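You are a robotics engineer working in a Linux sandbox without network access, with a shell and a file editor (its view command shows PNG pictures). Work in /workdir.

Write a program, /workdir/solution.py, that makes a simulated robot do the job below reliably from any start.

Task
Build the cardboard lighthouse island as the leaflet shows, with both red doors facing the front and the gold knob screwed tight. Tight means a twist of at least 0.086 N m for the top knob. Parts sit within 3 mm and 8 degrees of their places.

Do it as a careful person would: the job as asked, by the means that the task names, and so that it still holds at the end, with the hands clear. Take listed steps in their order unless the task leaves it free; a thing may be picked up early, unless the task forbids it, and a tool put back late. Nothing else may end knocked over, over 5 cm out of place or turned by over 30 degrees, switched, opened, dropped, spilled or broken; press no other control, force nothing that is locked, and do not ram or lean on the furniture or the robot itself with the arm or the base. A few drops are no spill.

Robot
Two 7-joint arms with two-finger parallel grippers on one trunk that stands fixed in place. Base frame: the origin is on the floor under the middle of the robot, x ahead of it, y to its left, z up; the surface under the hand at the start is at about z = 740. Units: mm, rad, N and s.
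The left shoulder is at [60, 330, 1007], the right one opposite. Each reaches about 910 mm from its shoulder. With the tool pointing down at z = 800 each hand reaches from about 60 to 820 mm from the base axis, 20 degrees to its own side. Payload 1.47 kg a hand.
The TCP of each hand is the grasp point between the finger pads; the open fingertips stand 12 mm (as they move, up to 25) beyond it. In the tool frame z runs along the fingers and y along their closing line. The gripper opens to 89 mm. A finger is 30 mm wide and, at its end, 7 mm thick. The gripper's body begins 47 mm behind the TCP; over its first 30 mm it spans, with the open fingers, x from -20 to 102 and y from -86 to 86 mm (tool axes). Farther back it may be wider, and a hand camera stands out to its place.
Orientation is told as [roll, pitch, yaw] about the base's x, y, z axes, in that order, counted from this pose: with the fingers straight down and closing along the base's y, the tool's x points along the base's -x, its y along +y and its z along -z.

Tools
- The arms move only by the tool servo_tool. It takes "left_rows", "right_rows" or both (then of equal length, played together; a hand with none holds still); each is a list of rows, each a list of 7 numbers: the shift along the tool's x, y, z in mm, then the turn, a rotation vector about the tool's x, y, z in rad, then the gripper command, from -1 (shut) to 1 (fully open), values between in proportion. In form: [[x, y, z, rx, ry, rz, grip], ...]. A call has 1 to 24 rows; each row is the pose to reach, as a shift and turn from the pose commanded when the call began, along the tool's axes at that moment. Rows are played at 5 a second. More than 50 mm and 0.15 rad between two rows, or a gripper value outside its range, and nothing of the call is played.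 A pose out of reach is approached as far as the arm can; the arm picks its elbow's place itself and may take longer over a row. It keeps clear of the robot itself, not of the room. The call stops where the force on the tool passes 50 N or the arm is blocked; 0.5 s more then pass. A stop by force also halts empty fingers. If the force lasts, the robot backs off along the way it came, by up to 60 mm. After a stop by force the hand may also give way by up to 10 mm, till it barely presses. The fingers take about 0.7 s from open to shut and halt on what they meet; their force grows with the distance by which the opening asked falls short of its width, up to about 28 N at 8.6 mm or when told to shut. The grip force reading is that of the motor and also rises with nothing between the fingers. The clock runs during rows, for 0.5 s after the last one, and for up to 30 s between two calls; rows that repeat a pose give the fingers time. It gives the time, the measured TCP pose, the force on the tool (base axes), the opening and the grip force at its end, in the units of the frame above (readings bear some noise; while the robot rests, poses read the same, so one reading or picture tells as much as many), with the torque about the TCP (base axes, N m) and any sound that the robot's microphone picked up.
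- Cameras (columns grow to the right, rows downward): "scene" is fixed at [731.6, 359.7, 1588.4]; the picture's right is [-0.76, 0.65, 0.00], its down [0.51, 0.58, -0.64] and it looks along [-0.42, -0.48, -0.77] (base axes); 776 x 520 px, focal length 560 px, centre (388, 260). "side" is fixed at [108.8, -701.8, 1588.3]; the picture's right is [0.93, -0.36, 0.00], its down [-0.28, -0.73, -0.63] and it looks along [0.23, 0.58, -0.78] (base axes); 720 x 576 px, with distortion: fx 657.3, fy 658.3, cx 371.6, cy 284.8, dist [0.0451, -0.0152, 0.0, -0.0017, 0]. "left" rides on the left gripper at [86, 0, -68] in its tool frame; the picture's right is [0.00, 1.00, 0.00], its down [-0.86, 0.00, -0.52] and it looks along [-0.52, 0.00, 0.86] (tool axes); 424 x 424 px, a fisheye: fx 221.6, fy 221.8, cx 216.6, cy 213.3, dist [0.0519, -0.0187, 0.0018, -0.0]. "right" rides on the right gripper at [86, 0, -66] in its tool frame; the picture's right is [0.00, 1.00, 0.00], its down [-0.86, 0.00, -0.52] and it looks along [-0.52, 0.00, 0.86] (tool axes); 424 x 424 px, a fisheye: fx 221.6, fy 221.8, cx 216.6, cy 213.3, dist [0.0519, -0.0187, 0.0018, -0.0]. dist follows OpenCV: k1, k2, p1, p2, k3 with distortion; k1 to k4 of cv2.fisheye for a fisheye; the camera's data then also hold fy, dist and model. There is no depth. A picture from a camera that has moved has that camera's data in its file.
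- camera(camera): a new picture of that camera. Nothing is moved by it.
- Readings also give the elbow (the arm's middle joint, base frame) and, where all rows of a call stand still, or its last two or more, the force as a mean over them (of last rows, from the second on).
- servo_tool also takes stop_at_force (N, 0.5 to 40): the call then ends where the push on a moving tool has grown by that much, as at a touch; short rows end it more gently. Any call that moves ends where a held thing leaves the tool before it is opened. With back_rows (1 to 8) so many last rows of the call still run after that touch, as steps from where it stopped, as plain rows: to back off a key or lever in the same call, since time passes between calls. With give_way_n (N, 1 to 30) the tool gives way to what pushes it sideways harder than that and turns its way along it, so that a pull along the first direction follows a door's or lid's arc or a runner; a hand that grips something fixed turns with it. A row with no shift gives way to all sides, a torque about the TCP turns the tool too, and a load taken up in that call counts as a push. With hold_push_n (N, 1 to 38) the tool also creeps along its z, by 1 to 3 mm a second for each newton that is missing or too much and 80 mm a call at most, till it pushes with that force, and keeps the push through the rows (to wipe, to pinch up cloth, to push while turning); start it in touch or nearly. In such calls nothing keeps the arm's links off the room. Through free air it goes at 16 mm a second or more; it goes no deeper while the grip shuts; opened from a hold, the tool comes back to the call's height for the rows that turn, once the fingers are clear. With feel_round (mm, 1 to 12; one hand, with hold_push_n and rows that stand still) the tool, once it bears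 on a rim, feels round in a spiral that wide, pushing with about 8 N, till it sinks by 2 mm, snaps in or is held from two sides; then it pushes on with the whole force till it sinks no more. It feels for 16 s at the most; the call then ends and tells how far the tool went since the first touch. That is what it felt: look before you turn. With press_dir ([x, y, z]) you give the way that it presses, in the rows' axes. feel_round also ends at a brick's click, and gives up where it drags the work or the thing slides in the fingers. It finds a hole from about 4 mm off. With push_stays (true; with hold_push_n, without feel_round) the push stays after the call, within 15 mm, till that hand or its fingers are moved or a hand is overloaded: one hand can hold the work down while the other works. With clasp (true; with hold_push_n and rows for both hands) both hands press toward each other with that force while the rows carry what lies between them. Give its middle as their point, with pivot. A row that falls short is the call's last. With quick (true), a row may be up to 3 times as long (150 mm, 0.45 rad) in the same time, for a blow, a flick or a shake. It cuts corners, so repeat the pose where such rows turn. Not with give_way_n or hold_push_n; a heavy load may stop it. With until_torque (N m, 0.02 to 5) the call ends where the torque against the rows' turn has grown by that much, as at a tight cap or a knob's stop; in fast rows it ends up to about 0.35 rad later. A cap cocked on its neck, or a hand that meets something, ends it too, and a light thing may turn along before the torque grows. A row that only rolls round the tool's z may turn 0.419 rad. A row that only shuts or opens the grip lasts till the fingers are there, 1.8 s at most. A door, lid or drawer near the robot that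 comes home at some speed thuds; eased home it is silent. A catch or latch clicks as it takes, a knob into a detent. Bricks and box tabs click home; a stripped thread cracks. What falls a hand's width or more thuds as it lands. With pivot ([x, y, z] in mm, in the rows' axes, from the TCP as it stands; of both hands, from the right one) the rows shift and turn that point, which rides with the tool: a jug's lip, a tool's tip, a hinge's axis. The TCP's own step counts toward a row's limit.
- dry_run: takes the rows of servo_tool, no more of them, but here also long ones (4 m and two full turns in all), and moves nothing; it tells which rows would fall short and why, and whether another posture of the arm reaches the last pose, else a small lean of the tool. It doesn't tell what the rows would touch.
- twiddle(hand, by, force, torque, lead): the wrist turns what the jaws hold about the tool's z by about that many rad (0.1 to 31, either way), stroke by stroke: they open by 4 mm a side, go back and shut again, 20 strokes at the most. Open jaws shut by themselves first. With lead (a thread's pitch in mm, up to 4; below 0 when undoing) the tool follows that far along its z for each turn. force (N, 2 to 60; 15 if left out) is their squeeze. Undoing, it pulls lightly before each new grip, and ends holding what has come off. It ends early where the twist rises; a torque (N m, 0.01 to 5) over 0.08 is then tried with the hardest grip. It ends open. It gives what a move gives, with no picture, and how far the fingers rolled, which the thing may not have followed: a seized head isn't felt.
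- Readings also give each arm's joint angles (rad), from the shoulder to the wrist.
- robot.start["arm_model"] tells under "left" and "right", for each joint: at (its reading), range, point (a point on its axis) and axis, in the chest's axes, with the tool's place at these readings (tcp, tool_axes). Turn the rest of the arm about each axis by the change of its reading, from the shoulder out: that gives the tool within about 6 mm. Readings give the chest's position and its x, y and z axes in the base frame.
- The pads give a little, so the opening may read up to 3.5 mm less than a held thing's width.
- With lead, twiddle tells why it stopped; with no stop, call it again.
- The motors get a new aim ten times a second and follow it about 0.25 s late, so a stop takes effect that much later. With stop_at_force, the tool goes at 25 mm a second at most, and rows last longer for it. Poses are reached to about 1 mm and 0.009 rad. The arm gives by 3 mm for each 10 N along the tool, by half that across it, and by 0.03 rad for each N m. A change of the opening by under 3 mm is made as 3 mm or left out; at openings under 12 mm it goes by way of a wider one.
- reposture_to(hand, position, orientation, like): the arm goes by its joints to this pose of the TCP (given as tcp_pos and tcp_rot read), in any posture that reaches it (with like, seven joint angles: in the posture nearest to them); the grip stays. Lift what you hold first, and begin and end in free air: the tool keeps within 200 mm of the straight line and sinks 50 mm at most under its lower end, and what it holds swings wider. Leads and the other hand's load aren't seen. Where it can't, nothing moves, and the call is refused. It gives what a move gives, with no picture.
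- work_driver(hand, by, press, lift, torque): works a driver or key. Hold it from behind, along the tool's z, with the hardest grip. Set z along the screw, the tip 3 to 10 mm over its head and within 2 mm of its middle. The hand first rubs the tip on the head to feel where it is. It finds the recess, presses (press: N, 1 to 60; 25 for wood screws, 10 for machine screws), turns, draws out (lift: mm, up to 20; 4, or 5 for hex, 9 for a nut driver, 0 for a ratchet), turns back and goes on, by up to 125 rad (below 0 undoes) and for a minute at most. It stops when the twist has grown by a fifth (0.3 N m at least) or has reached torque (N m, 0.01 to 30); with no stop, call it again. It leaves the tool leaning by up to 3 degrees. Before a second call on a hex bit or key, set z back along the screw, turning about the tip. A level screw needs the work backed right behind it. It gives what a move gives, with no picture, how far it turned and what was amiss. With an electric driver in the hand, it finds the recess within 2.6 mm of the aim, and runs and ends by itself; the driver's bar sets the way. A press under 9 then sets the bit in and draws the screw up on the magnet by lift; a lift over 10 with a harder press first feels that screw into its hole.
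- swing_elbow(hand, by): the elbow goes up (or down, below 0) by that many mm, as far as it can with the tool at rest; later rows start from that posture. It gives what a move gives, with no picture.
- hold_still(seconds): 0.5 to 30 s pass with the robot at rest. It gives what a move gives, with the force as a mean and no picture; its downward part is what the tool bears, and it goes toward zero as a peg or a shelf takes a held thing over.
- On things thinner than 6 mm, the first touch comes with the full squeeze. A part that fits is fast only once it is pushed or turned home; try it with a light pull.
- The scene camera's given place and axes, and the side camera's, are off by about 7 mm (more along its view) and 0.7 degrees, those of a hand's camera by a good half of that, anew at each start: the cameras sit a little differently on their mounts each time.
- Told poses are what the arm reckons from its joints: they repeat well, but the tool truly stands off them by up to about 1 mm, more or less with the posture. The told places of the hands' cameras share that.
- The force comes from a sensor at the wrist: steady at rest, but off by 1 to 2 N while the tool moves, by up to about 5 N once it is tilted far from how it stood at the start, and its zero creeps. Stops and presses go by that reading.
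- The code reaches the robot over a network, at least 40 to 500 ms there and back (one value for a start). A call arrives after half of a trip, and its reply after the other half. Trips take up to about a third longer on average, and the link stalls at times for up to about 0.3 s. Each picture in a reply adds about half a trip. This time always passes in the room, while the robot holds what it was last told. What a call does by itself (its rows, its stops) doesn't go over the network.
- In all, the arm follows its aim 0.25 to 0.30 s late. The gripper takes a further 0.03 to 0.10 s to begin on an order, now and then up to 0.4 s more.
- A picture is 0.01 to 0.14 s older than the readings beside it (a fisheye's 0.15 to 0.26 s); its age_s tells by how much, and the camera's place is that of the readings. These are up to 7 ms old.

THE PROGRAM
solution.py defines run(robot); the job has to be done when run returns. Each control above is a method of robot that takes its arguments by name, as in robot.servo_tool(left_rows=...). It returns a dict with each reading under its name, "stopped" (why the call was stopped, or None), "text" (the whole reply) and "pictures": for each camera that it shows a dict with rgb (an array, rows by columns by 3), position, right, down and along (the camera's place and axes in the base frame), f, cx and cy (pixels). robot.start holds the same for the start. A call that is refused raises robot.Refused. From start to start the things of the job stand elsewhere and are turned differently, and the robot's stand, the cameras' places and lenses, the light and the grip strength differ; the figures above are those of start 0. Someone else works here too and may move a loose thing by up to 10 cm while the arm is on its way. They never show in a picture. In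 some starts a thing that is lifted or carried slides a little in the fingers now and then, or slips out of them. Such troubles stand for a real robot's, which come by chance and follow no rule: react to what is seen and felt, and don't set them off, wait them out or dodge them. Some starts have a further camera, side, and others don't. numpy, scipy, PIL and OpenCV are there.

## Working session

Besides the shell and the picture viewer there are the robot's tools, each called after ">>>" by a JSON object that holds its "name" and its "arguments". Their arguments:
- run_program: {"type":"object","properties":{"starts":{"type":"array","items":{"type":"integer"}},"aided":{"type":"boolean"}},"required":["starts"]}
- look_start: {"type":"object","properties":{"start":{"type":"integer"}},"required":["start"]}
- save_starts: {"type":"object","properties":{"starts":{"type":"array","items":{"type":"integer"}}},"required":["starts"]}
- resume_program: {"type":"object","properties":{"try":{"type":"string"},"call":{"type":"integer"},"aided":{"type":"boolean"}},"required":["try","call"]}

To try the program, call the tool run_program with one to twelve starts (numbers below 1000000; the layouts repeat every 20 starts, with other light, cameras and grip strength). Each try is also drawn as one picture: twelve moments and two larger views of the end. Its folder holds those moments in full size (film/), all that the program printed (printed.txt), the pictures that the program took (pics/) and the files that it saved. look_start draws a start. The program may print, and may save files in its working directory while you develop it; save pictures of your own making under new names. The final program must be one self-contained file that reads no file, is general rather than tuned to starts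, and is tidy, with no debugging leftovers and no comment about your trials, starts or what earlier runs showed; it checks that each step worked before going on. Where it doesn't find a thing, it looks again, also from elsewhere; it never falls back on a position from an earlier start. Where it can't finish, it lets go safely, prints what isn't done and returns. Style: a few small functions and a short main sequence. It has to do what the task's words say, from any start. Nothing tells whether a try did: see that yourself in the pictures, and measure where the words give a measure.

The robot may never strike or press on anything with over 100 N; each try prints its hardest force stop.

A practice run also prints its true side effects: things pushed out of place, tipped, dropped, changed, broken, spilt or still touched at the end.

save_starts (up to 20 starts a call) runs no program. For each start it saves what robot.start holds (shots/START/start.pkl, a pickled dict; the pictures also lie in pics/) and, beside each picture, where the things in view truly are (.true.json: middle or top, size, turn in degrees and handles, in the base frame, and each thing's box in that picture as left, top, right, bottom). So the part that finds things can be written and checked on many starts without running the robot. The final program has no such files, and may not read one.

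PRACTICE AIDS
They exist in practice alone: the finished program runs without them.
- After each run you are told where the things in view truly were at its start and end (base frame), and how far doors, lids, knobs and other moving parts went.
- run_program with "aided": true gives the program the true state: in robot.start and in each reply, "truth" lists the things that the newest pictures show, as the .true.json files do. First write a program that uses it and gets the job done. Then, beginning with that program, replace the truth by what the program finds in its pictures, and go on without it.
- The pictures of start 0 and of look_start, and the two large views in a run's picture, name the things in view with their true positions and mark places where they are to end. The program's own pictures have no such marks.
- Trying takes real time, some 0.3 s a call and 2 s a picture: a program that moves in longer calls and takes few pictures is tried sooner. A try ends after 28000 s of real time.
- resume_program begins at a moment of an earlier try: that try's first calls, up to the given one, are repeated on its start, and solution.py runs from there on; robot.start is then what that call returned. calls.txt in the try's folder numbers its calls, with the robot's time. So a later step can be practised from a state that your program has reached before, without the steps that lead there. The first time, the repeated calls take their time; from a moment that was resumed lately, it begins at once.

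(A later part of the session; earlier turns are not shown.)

>>> {"name": "run_program", "arguments": {"starts": [240,241,243,244,246,249,251,255]}}

```text
start 240: the program ran to its end; ended at 2257 s after 858 calls; force stops 0; side effects: none; picture: runs/043_start240/film.png
truly, at the start (base frame, mm): tower foot middle [355.0, 90.0, 759.0], turned -20.0 degrees; large white drum middle [440.0, 185.0, 757.0], turned -90.0 degrees; large red drum middle [270.0, -295.0, 757.0], turned -90.0 degrees; middle white drum middle [419.0, -294.0, 757.0], turned 101.0 degrees; middle red drum middle [251.0, 89.0, 757.0], turned -180.0 degrees; small white drum middle [352.0, 223.0, 757.0], turned -13.0 degrees; small red drum middle [379.0, -376.0, 757.0], turned 125.0 degrees; gallery disc middle [270.0, 185.0, 755.0], turned -90.0 degrees; lantern drum middle [267.0, -434.0, 759.0], turned -111.0 degrees; tower roof middle [440.0, 85.0, 757.0], turned -90.0 degrees; cottage middle [341.0, -289.0, 761.0], turned -92.0 degrees; cottage roof middle [443.0, -432.0, 757.0], turned -75.0 degrees; chimney pot middle [497.0, 188.0, 757.0], turned -171.0 degrees; chimney pot middle [237.0, -217.0, 757.0], turned -67.0 degrees; fir tree middle [525.0, -300.0, 783.0], turned -90.0 degrees; fir tree middle [609.0, -406.0, 777.0], turned 12.0 degrees
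truly, at the end (base frame, mm): tower foot middle [446.0, -43.0, 791.0], turned -90.0 degrees; large white drum middle [446.0, -42.0, 809.0], turned -112.0 degrees; large red drum middle [447.0, -42.0, 825.0], turned -36.0 degrees; middle white drum middle [447.0, -42.0, 841.0], turned -166.0 degrees; middle red drum middle [446.0, -43.0, 857.0], turned 146.0 degrees; small white drum middle [447.0, -43.0, 873.0], turned -31.0 degrees; small red drum middle [447.0, -43.0, 889.0], turned 133.0 degrees; gallery disc middle [446.0, -43.0, 903.0], turned -107.0 degrees; lantern drum middle [447.0, -42.0, 919.0], turned -57.0 degrees; tower roof middle [447.0, -43.0, 937.0], turned -105.0 degrees; cottage middle [468.0, -140.0, 793.0], turned -90.0 degrees; cottage roof middle [468.0, -141.0, 813.0], turned -90.0 degrees; chimney pot middle [468.0, -156.0, 829.0], turned 158.0 degrees; chimney pot middle [468.0, -126.0, 829.0], turned 129.0 degrees; fir tree middle [390.0, -86.0, 797.0], turned -71.0 degrees; fir tree middle [409.0, -140.0, 797.0], turned 35.0 degrees
Trouble with the gold knob: the gold knob slipped out.
Trouble with the gold knob: the gold knob had to be put down for a better grip.
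Trouble with the boat: the boat slipped out.
Trouble with the boat: the boat is no longer where it was.
Trouble with the boat: the boat had to be drawn into the open.
Trouble with the boat: the boat had to be drawn into the open.
Trouble with the boat: the boat had to be drawn into the open.
Trouble with the boat: the boat had to be drawn into the open.
Trouble with the boat: the boat had to be drawn into the open.
Trouble with the boat: the boat had to be drawn into the open.
Trouble with the boat: the boat had to be drawn into the open.
Trouble with the boat: the boat had to be drawn into the open.
Trouble with the boat: the boat had to be drawn into the open.
The lighthouse island is built.

start 241: the program ran to its end; ended at 5384 s after 2098 calls; force stops 0; side effects: none; picture: runs/043_start241/film.png
truly, at the start (base frame, mm): tower foot middle [555.0, 90.0, 759.0], turned -20.0 degrees; large white drum middle [633.0, 227.0, 757.0], turned 21.0 degrees; large red drum middle [479.0, -328.0, 757.0], turned -77.0 degrees; middle white drum middle [663.0, -317.0, 757.0], turned 89.0 degrees; middle red drum middle [455.0, 95.0, 757.0], turned 35.0 degrees; small white drum middle [560.0, 221.0, 757.0], turned -16.0 degrees; small red drum middle [473.0, -473.0, 754.0], turned 3.0 degrees; gallery disc middle [449.0, 185.0, 755.0], turned 135.0 degrees; lantern drum middle [445.0, -419.0, 759.0], turned 167.0 degrees; tower roof middle [640.0, 85.0, 757.0], turned -90.0 degrees; cottage middle [546.0, -320.0, 761.0], turned 7.0 degrees; cottage roof middle [611.0, -445.0, 757.0], turned 94.0 degrees; chimney pot middle [758.0, 154.0, 757.0], turned -58.0 degrees; chimney pot middle [450.0, -213.0, 757.0], turned -2.0 degrees; fir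 tree middle [794.0, -354.0, 777.0], turned 5.0 degrees; fir tree middle [799.0, -430.0, 777.0], turned -163.0 degrees
truly, at the end (base frame, mm): tower foot middle [649.0, -40.0, 791.0], turned -90.0 degrees; large white drum middle [649.0, -40.0, 809.0], turned 8.0 degrees; large red drum middle [649.0, -41.0, 825.0], turned 1.0 degrees; middle white drum middle [649.0, -40.0, 841.0], turned 164.0 degrees; middle red drum middle [649.0, -40.0, 857.0], turned -72.0 degrees; small white drum middle [649.0, -40.0, 873.0], turned -37.0 degrees; small red drum middle [649.0, -40.0, 889.0], turned 114.0 degrees; gallery disc middle [649.0, -40.0, 903.0], turned 119.0 degrees; lantern drum middle [649.0, -40.0, 919.0], turned -177.0 degrees; tower roof middle [649.0, -40.0, 937.0], turned -109.0 degrees; cottage middle [670.0, -139.0, 793.0], turned -90.0 degrees; cottage roof middle [670.0, -139.0, 813.0], turned 89.0 degrees; chimney pot middle [670.0, -123.0, 829.0], turned -27.0 degrees; chimney pot middle [642.0, -138.0, 789.0], turned -87.0 degrees; fir tree middle [592.0, -84.0, 797.0], turned 25.0 degrees; fir tree middle [612.0, -138.0, 797.0], turned -102.0 degrees
 the chimney pot is nowhere to be seen.
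Trouble with the chimney pot: the chimney pot is nowhere to be seen.
Trouble with the chimney pot: no hand reaches the chimney pot.
Trouble with the chimney pot: the chimney pot is nowhere to be seen.
Trouble with the chimney pot: the chimney pot is nowhere to be seen.
Trouble with the chimney pot: the chimney pot is nowhere to be seen.
Trouble with the chimney pot: the chimney pot is nowhere to be seen.
Trouble with the chimney pot: the chimney pot is nowhere to be seen.
Trouble with the chimney pot: no hand reaches the chimney pot.
Trouble with the chimney pot: the chimney pot is nowhere to be seen.
Trouble with the chimney pot: no hand reaches the chimney pot.
Trouble with the chimney pot: the chimney pot is nowhere to be seen.
Trouble with the chimney pot: the chimney pot is nowhere to be seen.
Trouble with the chimney pot: the chimney pot is nowhere to be seen.
Trouble with the chimney pot: the chimney pot is nowhere to be seen.
Trouble with the chimney pot: no hand reaches the chimney pot.
Trouble with the chimney pot: the chimney pot is nowhere to be seen.
Trouble with the chimney pot: the chimney pot is nowhere to be seen.
Trouble with the chimney pot: no hand reaches the chimney pot.
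Trouble with the chimney pot: the chimney pot is nowhere to be seen.
Trouble with the chimney pot: the chimney pot is nowhere to be seen.
Trouble with the chimney pot: the chimney pot is nowhere to be seen.
Trouble with the chimney pot: the chimney pot is nowhere to be seen.
eback (most recent call last):
  File "solution.py", line 1910, in finish
    advance(table)
    ~~~~~~~^^^^^^^
  File "solution.py", line 1890, in advance
    raise last
  File "solution.py", line 1885, in advance
    do_step(table, table.steps[0], attempt)
    ~~~~~~~^^^^^^^^^^^^^^^^^^^^^^^^^^^^^^^^
  File "solution.py", line 1952, in do_step
    if not f: return _do(table, step, attempt)
                     ~~~^^^^^^^^^^^^^^^^^^^^^^
  File "solution.py", line 1866, in do_step
    set_part(table, step, attempt)
    ~~~~~~~~^^^^^^^^^^^^^^^^^^^^^^
  File "solution.py", line 1857, in set_part
    take(table, step, attempt)
    ~~~~^^^^^^^^^^^^^^^^^^^^^^
  File "solution.py", line 1637, in take
    thing = table.find(step.name, attempt)
  File "solution.py", line 1432, in find
    raise Trouble(f'the {name} is nowhere to be seen')
<run_path>.Trouble: the chimney pot is nowhere to be seen

Stopping: the chimney pot is nowhere to be seen. Not done: chimney pot

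start 243: the program ran to its end; ended at 1433 s after 607 calls; force stops 0; side effects: none; picture: runs/043_start243/film.png
truly, at the start (base frame, mm): tower foot middle [405.0, 140.0, 759.0], turned -20.0 degrees; large white drum middle [468.0, 255.0, 757.0], turned -95.0 degrees; large red drum middle [283.0, -238.0, 757.0], turned -137.0 degrees; middle white drum middle [476.0, -268.0, 757.0], turned 163.0 degrees; middle red drum middle [320.0, 162.0, 757.0], turned -15.0 degrees; small white drum middle [305.0, 91.0, 757.0], turned 78.0 degrees; small red drum middle [370.0, -414.0, 757.0], turned -139.0 degrees; gallery disc middle [552.0, 278.0, 755.0], turned -76.0 degrees; lantern drum middle [400.0, -333.0, 759.0], turned -86.0 degrees; tower roof middle [490.0, 135.0, 757.0], turned -90.0 degrees; cottage middle [399.0, -224.0, 761.0], turned 114.0 degrees; cottage roof middle [661.0, -400.0, 757.0], turned -22.0 degrees; chimney pot middle [588.0, 220.0, 757.0], turned 115.0 degrees; chimney pot middle [348.0, -179.0, 757.0], turned 165.0 degrees; fir tree middle [480.0, -202.0, 765.0], turned -29.0 degrees; fir tree middle [465.0, -419.0, 768.0], turned 17.0 degrees
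truly, at the end (base frame, mm): tower foot middle [496.0, 7.0, 791.0], turned -91.0 degrees; large white drum middle [497.0, 7.0, 809.0], turned -126.0 degrees; large red drum middle [497.0, 7.0, 825.0], turned -76.0 degrees; middle white drum middle [497.0, 8.0, 841.0], turned 180.0 degrees; middle red drum middle [497.0, 8.0, 857.0], turned -43.0 degrees; small white drum middle [497.0, 8.0, 873.0], turned 87.0 degrees; small red drum middle [497.0, 7.0, 889.0], turned -84.0 degrees; gallery disc middle [497.0, 8.0, 903.0], turned -60.0 degrees; lantern drum middle [497.0, 7.0, 919.0], turned -40.0 degrees; tower roof middle [497.0, 8.0, 937.0], turned -117.0 degrees; cottage middle [519.0, -91.0, 793.0], turned -90.0 degrees; cottage roof middle [519.0, -91.0, 813.0], turned -90.0 degrees; chimney pot middle [519.0, -106.0, 829.0], turned 74.0 degrees; chimney pot middle [519.0, -75.0, 829.0], turned -145.0 degrees; fir tree middle [441.0, -37.0, 797.0], turned 131.0 degrees; fir tree middle [460.0, -90.0, 797.0], turned 49.0 degrees
Trouble with the gallery disc: the gallery disc is no longer where it was.
Trouble with the gold knob: the gold knob slipped out.
Trouble with the gold knob: the gold knob had to be drawn into the open.
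Trouble with the gold knob: the gold knob had to be put down for a better grip.
Trouble with the buoy: the buoy slipped out.
The lighthouse island is built.

start 244: the program ran to its end; ended at 4053 s after 1589 calls; force stops 0; side effects: none; picture: runs/043_start244/film.png
truly, at the start (base frame, mm): tower foot middle [467.0, 208.0, 759.0], turned 162.0 degrees; large white drum middle [512.0, 314.0, 757.0], turned 74.0 degrees; large red drum middle [353.0, -166.0, 757.0], turned -58.0 degrees; middle white drum middle [373.0, -68.0, 757.0], turned -85.0 degrees; middle red drum middle [378.0, 154.0, 757.0], turned 120.0 degrees; small white drum middle [662.0, 265.0, 757.0], turned -7.0 degrees; small red drum middle [325.0, -375.0, 753.0], turned 34.0 degrees; gallery disc middle [388.0, 311.0, 755.0], turned -17.0 degrees; lantern drum middle [436.0, -298.0, 759.0], turned 84.0 degrees; tower roof middle [540.0, 185.0, 757.0], turned -90.0 degrees; cottage middle [455.0, -227.0, 761.0], turned 2.0 degrees; cottage roof middle [565.0, -261.0, 757.0], turned 178.0 degrees; chimney pot middle [593.0, 324.0, 757.0], turned -6.0 degrees; chimney pot middle [640.0, -78.0, 757.0], turned 121.0 degrees; fir tree middle [699.0, -246.0, 777.0], turned -168.0 degrees; fir tree middle [717.0, -341.0, 777.0], turned -7.0 degrees
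truly, at the end (base frame, mm): tower foot middle [546.0, 57.0, 791.0], turned -89.0 degrees; large white drum middle [546.0, 57.0, 809.0], turned 20.0 degrees; large red drum middle [546.0, 57.0, 825.0], turned -66.0 degrees; middle white drum middle [546.0, 57.0, 841.0], turned -50.0 degrees; middle red drum middle [547.0, 57.0, 857.0], turned 57.0 degrees; small white drum middle [547.0, 57.0, 873.0], turned -29.0 degrees; small red drum middle [547.0, 57.0, 889.0], turned 161.0 degrees; gallery disc middle [547.0, 57.0, 903.0], turned -45.0 degrees; lantern drum middle [547.0, 57.0, 919.0], turned 123.0 degrees; tower roof middle [547.0, 58.0, 937.0], turned -120.0 degrees; cottage middle [569.0, -41.0, 793.0], turned -90.0 degrees; cottage roof middle [569.0, -41.0, 813.0], turned -90.0 degrees; chimney pot middle [569.0, -55.0, 829.0], turned -50.0 degrees; chimney pot middle [569.0, -26.0, 829.0], turned -131.0 degrees; fir tree middle [490.0, 14.0, 797.0], turned 90.0 degrees; fir tree middle [511.0, -41.0, 797.0], turned 15.0 degrees
Trouble with the large white drum: the large white drum is not at its place.
Trouble with the large white drum: the large white drum is nowhere to be seen.
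Trouble with the large white drum: the large white drum is nowhere to be seen.
Trouble with the large white drum: the large white drum is nowhere to be seen.
Trouble with the large white drum: the large white drum is nowhere to be seen.
Trouble with the large white drum: the large white drum is nowhere to be seen.
Trouble with the large white drum: the large white drum is nowhere to be seen.
Trouble with the large white drum: the large white drum is nowhere to be seen.
Trouble with the large white drum: the large white drum is nowhere to be seen.
Trouble with the large white drum: the large white drum is nowhere to be seen.
Trouble with the gold knob: the gold knob slipped out.
Trouble with the gold knob: the gold knob had to be put down for a better grip.
Trouble with the gold knob: the gold knob is not at its place.
Trouble with the gold knob: the gold knob had to be drawn into the open.
Trouble with the gold knob: the gold knob had to be drawn into the open.
Trouble with the gold knob: the gold knob had to be drawn into the open.
Trouble with the gold knob: the gold knob slipped out.
Trouble with the gold knob: the gold knob had to be put down for a better grip.
Trouble with the cottage roof: the cottage roof slipped out.
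Trouble with the cottage roof: the cottage roof had to be drawn into the open.
Trouble with the cottage roof: the cottage roof had to be drawn into the open.
Trouble with the cottage roof: the cottage roof had to be drawn into the open.
Trouble with the cottage roof: the cottage roof had to be drawn into the open.
Trouble with the cottage roof: the cottage roof had to be drawn into the open.
Trouble with the cottage roof: the cottage roof had to be drawn into the open.
Trouble with the cottage roof: the cottage roof had to be drawn into the open.
Trouble with the cottage roof: the cottage roof doesn't go on.
The lighthouse island is built.

start 246: the program ran to its end; ended at 1862 s after 779 calls; force stops 0; side effects: none; picture: runs/043_start246/film.png
truly, at the start (base frame, mm): tower foot middle [555.0, 140.0, 759.0], turned -20.0 degrees; large white drum middle [650.0, 214.0, 757.0], turned 152.0 degrees; large red drum middle [460.0, -212.0, 757.0], turned -78.0 degrees; middle white drum middle [642.0, -279.0, 757.0], turned 68.0 degrees; middle red drum middle [459.0, 167.0, 757.0], turned 48.0 degrees; small white drum middle [574.0, 232.0, 757.0], turned -152.0 degrees; small red drum middle [445.0, -391.0, 757.0], turned 117.0 degrees; gallery disc middle [480.0, 268.0, 755.0], turned 127.0 degrees; lantern drum middle [541.0, -406.0, 759.0], turned -154.0 degrees; tower roof middle [640.0, 135.0, 757.0], turned -90.0 degrees; cottage middle [573.0, -272.0, 761.0], turned 56.0 degrees; cottage roof middle [625.0, -413.0, 757.0], turned -41.0 degrees; chimney pot middle [741.0, 285.0, 757.0], turned 156.0 degrees; chimney pot middle [443.0, -149.0, 757.0], turned 19.0 degrees; fir tree middle [497.0, -288.0, 777.0], turned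 56.0 degrees; fir tree middle [812.0, -376.0, 777.0], turned -115.0 degrees
truly, at the end (base frame, mm): tower foot middle [646.0, 12.0, 791.0], turned -89.0 degrees; large white drum middle [646.0, 12.0, 809.0], turned 153.0 degrees; large red drum middle [646.0, 12.0, 825.0], turned -35.0 degrees; middle white drum middle [647.0, 12.0, 841.0], turned 58.0 degrees; middle red drum middle [647.0, 12.0, 857.0], turned -16.0 degrees; small white drum middle [647.0, 12.0, 873.0], turned -170.0 degrees; small red drum middle [647.0, 12.0, 889.0], turned -178.0 degrees; gallery disc middle [647.0, 12.0, 903.0], turned 100.0 degrees; lantern drum middle [646.0, 12.0, 919.0], turned -105.0 degrees; tower roof middle [647.0, 12.0, 937.0], turned -112.0 degrees; cottage middle [670.0, -85.0, 793.0], turned -89.0 degrees; cottage roof middle [670.0, -86.0, 813.0], turned -89.0 degrees; chimney pot middle [670.0, -101.0, 829.0], turned 114.0 degrees; chimney pot middle [669.0, -70.0, 829.0], turned 59.0 degrees; fir tree middle [591.0, -32.0, 797.0], turned -67.0 degrees; fir tree middle [612.0, -87.0, 797.0], turned -77.0 degrees
Trouble with the gold knob: the gold knob slipped out.
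Trouble with the gold knob: the gold knob had to be drawn into the open.
Trouble with the gold knob: the gold knob had to be put down for a better grip.
Trouble with the gold knob: the gold knob is no longer where it was.
Trouble with the gold knob: the gold knob had to be put down for a better grip.
Trouble with the gold knob: the gold knob had to be put down for a better grip.
Trouble with the cottage: the cottage slipped out.
Trouble with the cottage: the cottage had to be put down for a better grip.
Trouble with the cottage: the cottage had to be put down for a better grip.
Trouble with the cottage: the cottage had to be put down for a better grip.
Trouble with the cottage: the cottage is no longer where it was.
Trouble with the cottage: the cottage had to be put down for a better grip.
The lighthouse island is built.

start 249: the program ran to its end; ended at 1639 s after 712 calls; force stops 0; side effects: none; picture: runs/043_start249/film.png
truly, at the start (base frame, mm): tower foot middle [397.0, 97.0, 759.0], turned -98.0 degrees; large white drum middle [499.0, 103.0, 757.0], turned -176.0 degrees; large red drum middle [295.0, -330.0, 757.0], turned -179.0 degrees; middle white drum middle [490.0, -345.0, 757.0], turned -90.0 degrees; middle red drum middle [320.0, 35.0, 757.0], turned -90.0 degrees; small white drum middle [562.0, 181.0, 757.0], turned 121.0 degrees; small red drum middle [377.0, -478.0, 757.0], turned 106.0 degrees; gallery disc middle [442.0, 179.0, 755.0], turned -111.0 degrees; lantern drum middle [280.0, -513.0, 759.0], turned -85.0 degrees; tower roof middle [362.0, 178.0, 757.0], turned 89.0 degrees; cottage middle [391.0, -325.0, 761.0], turned 140.0 degrees; cottage roof middle [430.0, -409.0, 757.0], turned 169.0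 degrees; chimney pot middle [330.0, -14.0, 757.0], turned 74.0 degrees; chimney pot middle [346.0, -261.0, 757.0], turned -14.0 degrees; fir tree middle [575.0, -350.0, 783.0], turned -90.0 degrees; fir tree middle [307.0, -454.0, 777.0], turned -174.0 degrees
truly, at the end (base frame, mm): tower foot middle [497.0, -88.0, 791.0], turned -91.0 degrees; large white drum middle [497.0, -88.0, 809.0], turned 176.0 degrees; large red drum middle [497.0, -88.0, 825.0], turned -99.0 degrees; middle white drum middle [497.0, -87.0, 841.0], turned -14.0 degrees; middle red drum middle [497.0, -87.0, 857.0], turned -132.0 degrees; small white drum middle [497.0, -87.0, 873.0], turned 90.0 degrees; small red drum middle [497.0, -87.0, 889.0], turned 114.0 degrees; gallery disc middle [497.0, -87.0, 903.0], turned -128.0 degrees; lantern drum middle [497.0, -87.0, 919.0], turned 7.0 degrees; tower roof middle [497.0, -88.0, 937.0], turned 56.0 degrees; cottage middle [518.0, -187.0, 793.0], turned -91.0 degrees; cottage roof middle [517.0, -186.0, 813.0], turned 89.0 degrees; chimney pot middle [517.0, -201.0, 829.0], turned -45.0 degrees; chimney pot middle [517.0, -171.0, 829.0], turned -110.0 degrees; fir tree middle [459.0, -185.0, 797.0], turned -35.0 degrees; fir tree middle [440.0, -131.0, 797.0], turned -114.0 degrees
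Trouble with the large white drum: the large white drum is no longer where it was.
Trouble with the tower roof: the tower roof slipped out.
Trouble with the gold knob: the gold knob slipped out.
Trouble with the fir tree: the holder comes along.
Trouble with the fir tree: the fir tree slipped out.
The lighthouse island is built.

start 251: the program ran to its end; ended at 1569 s after 624 calls; force stops 0; side effects: none; picture: runs/043_start251/film.png
truly, at the start (base frame, mm): tower foot middle [418.0, 287.0, 759.0], turned -99.0 degrees; large white drum middle [490.0, 335.0, 757.0], turned -90.0 degrees; large red drum middle [279.0, -180.0, 757.0], turned -57.0 degrees; middle white drum middle [490.0, -145.0, 757.0], turned -90.0 degrees; middle red drum middle [315.0, 225.0, 757.0], turned 90.0 degrees; small white drum middle [422.0, 367.0, 757.0], turned -13.0 degrees; small red drum middle [380.0, -221.0, 757.0], turned -138.0 degrees; gallery disc middle [328.0, 347.0, 755.0], turned 135.0 degrees; lantern drum middle [409.0, -328.0, 755.0], turned 32.0 degrees; tower roof middle [551.0, 226.0, 757.0], turned 77.0 degrees; cottage middle [405.0, -150.0, 761.0], turned -110.0 degrees; cottage roof middle [290.0, -323.0, 755.0], turned -105.0 degrees; chimney pot middle [593.0, 141.0, 757.0], turned -81.0 degrees; chimney pot middle [350.0, -52.0, 757.0], turned -86.0 degrees; fir tree middle [584.0, -34.0, 765.0], turned 14.0 degrees; fir tree middle [529.0, -371.0, 756.0], turned -5.0 degrees
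truly, at the end (base frame, mm): tower foot middle [497.0, 107.0, 791.0], turned -91.0 degrees; large white drum middle [497.0, 108.0, 809.0], turned -127.0 degrees; large red drum middle [497.0, 108.0, 825.0], turned -21.0 degrees; middle white drum middle [497.0, 108.0, 841.0], turned -14.0 degrees; middle red drum middle [497.0, 107.0, 857.0], turned 105.0 degrees; small white drum middle [497.0, 108.0, 873.0], turned -31.0 degrees; small red drum middle [497.0, 108.0, 889.0], turned -30.0 degrees; gallery disc middle [497.0, 108.0, 903.0], turned 178.0 degrees; lantern drum middle [497.0, 108.0, 919.0], turned 170.0 degrees; tower roof middle [497.0, 107.0, 937.0], turned 71.0 degrees; cottage middle [518.0, 9.0, 793.0], turned -91.0 degrees; cottage roof middle [517.0, 10.0, 813.0], turned -90.0 degrees; chimney pot middle [517.0, -6.0, 829.0], turned 88.0 degrees; chimney pot middle [518.0, 24.0, 829.0], turned 7.0 degrees; fir tree middle [440.0, 65.0, 797.0], turned 29.0 degrees; fir tree middle [459.0, 11.0, 797.0], turned -105.0 degrees
Trouble with the tower foot: the tower foot is no longer where it was.
Trouble with the gallery disc: the gallery disc slipped out.
Trouble with the gold knob: the gold knob slipped out.
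Trouble with the gold knob: the gold knob had to be put down for a better grip.
The lighthouse island is built.

start 255: the program ran to its end; ended at 1702 s after 629 calls; force stops 0; side effects: none; picture: runs/043_start255/film.png
truly, at the start (base frame, mm): tower foot middle [505.0, 190.0, 759.0], turned -20.0 degrees; large white drum middle [606.0, 307.0, 757.0], turned 110.0 degrees; large red drum middle [432.0, -173.0, 757.0], turned -173.0 degrees; middle white drum middle [590.0, -195.0, 757.0], turned -90.0 degrees; middle red drum middle [395.0, 164.0, 757.0], turned -87.0 degrees; small white drum middle [478.0, 323.0, 757.0], turned -175.0 degrees; small red drum middle [492.0, -371.0, 755.0], turned 80.0 degrees; gallery disc middle [420.0, 285.0, 755.0], turned -90.0 degrees; lantern drum middle [393.0, -262.0, 759.0], turned 7.0 degrees; tower roof middle [602.0, 201.0, 757.0], turned 175.0 degrees; cottage middle [505.0, -200.0, 761.0], turned -110.0 degrees; cottage roof middle [606.0, -272.0, 757.0], turned -128.0 degrees; chimney pot middle [693.0, 124.0, 757.0], turned 148.0 degrees; chimney pot middle [381.0, -97.0, 757.0], turned -124.0 degrees; fir tree middle [657.0, -153.0, 766.0], turned 62.0 degrees; fir tree middle [498.0, -265.0, 777.0], turned 13.0 degrees
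truly, at the end (base frame, mm): tower foot middle [599.0, 60.0, 791.0], turned -90.0 degrees; large white drum middle [599.0, 60.0, 809.0], turned 77.0 degrees; large red drum middle [599.0, 60.0, 825.0], turned -140.0 degrees; middle white drum middle [599.0, 60.0, 841.0], turned -30.0 degrees; middle red drum middle [599.0, 60.0, 857.0], turned -148.0 degrees; small white drum middle [599.0, 60.0, 873.0], turned 147.0 degrees; small red drum middle [599.0, 60.0, 889.0], turned -145.0 degrees; gallery disc middle [599.0, 60.0, 903.0], turned -110.0 degrees; lantern drum middle [599.0, 60.0, 919.0], turned 22.0 degrees; tower roof middle [599.0, 60.0, 937.0], turned 151.0 degrees; cottage middle [621.0, -38.0, 793.0], turned -90.0 degrees; cottage roof middle [621.0, -38.0, 813.0], turned 92.0 degrees; chimney pot middle [621.0, -23.0, 829.0], turned 13.0 degrees; chimney pot middle [621.0, -53.0, 829.0], turned 162.0 degrees; fir tree middle [543.0, 16.0, 797.0], turned -27.0 degrees; fir tree middle [563.0, -38.0, 797.0], turned 17.0 degrees
Trouble with the tower foot: the tower foot is no longer where it was.
Trouble with the tower foot: the tower foot slipped out.
Trouble with the gold knob: the gold knob slipped out.
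Trouble with the gold knob: the fingers met something beside the gold knob.
Trouble with the gold knob: the gold knob is no longer where it was.
Trouble with the gold knob: the gold knob had to be put down for a better grip.
Trouble with the gold knob: the gold knob is no longer where it was.
Trouble with the gold knob: the gold knob had to be put down for a better grip.
The lighthouse island is built.
```

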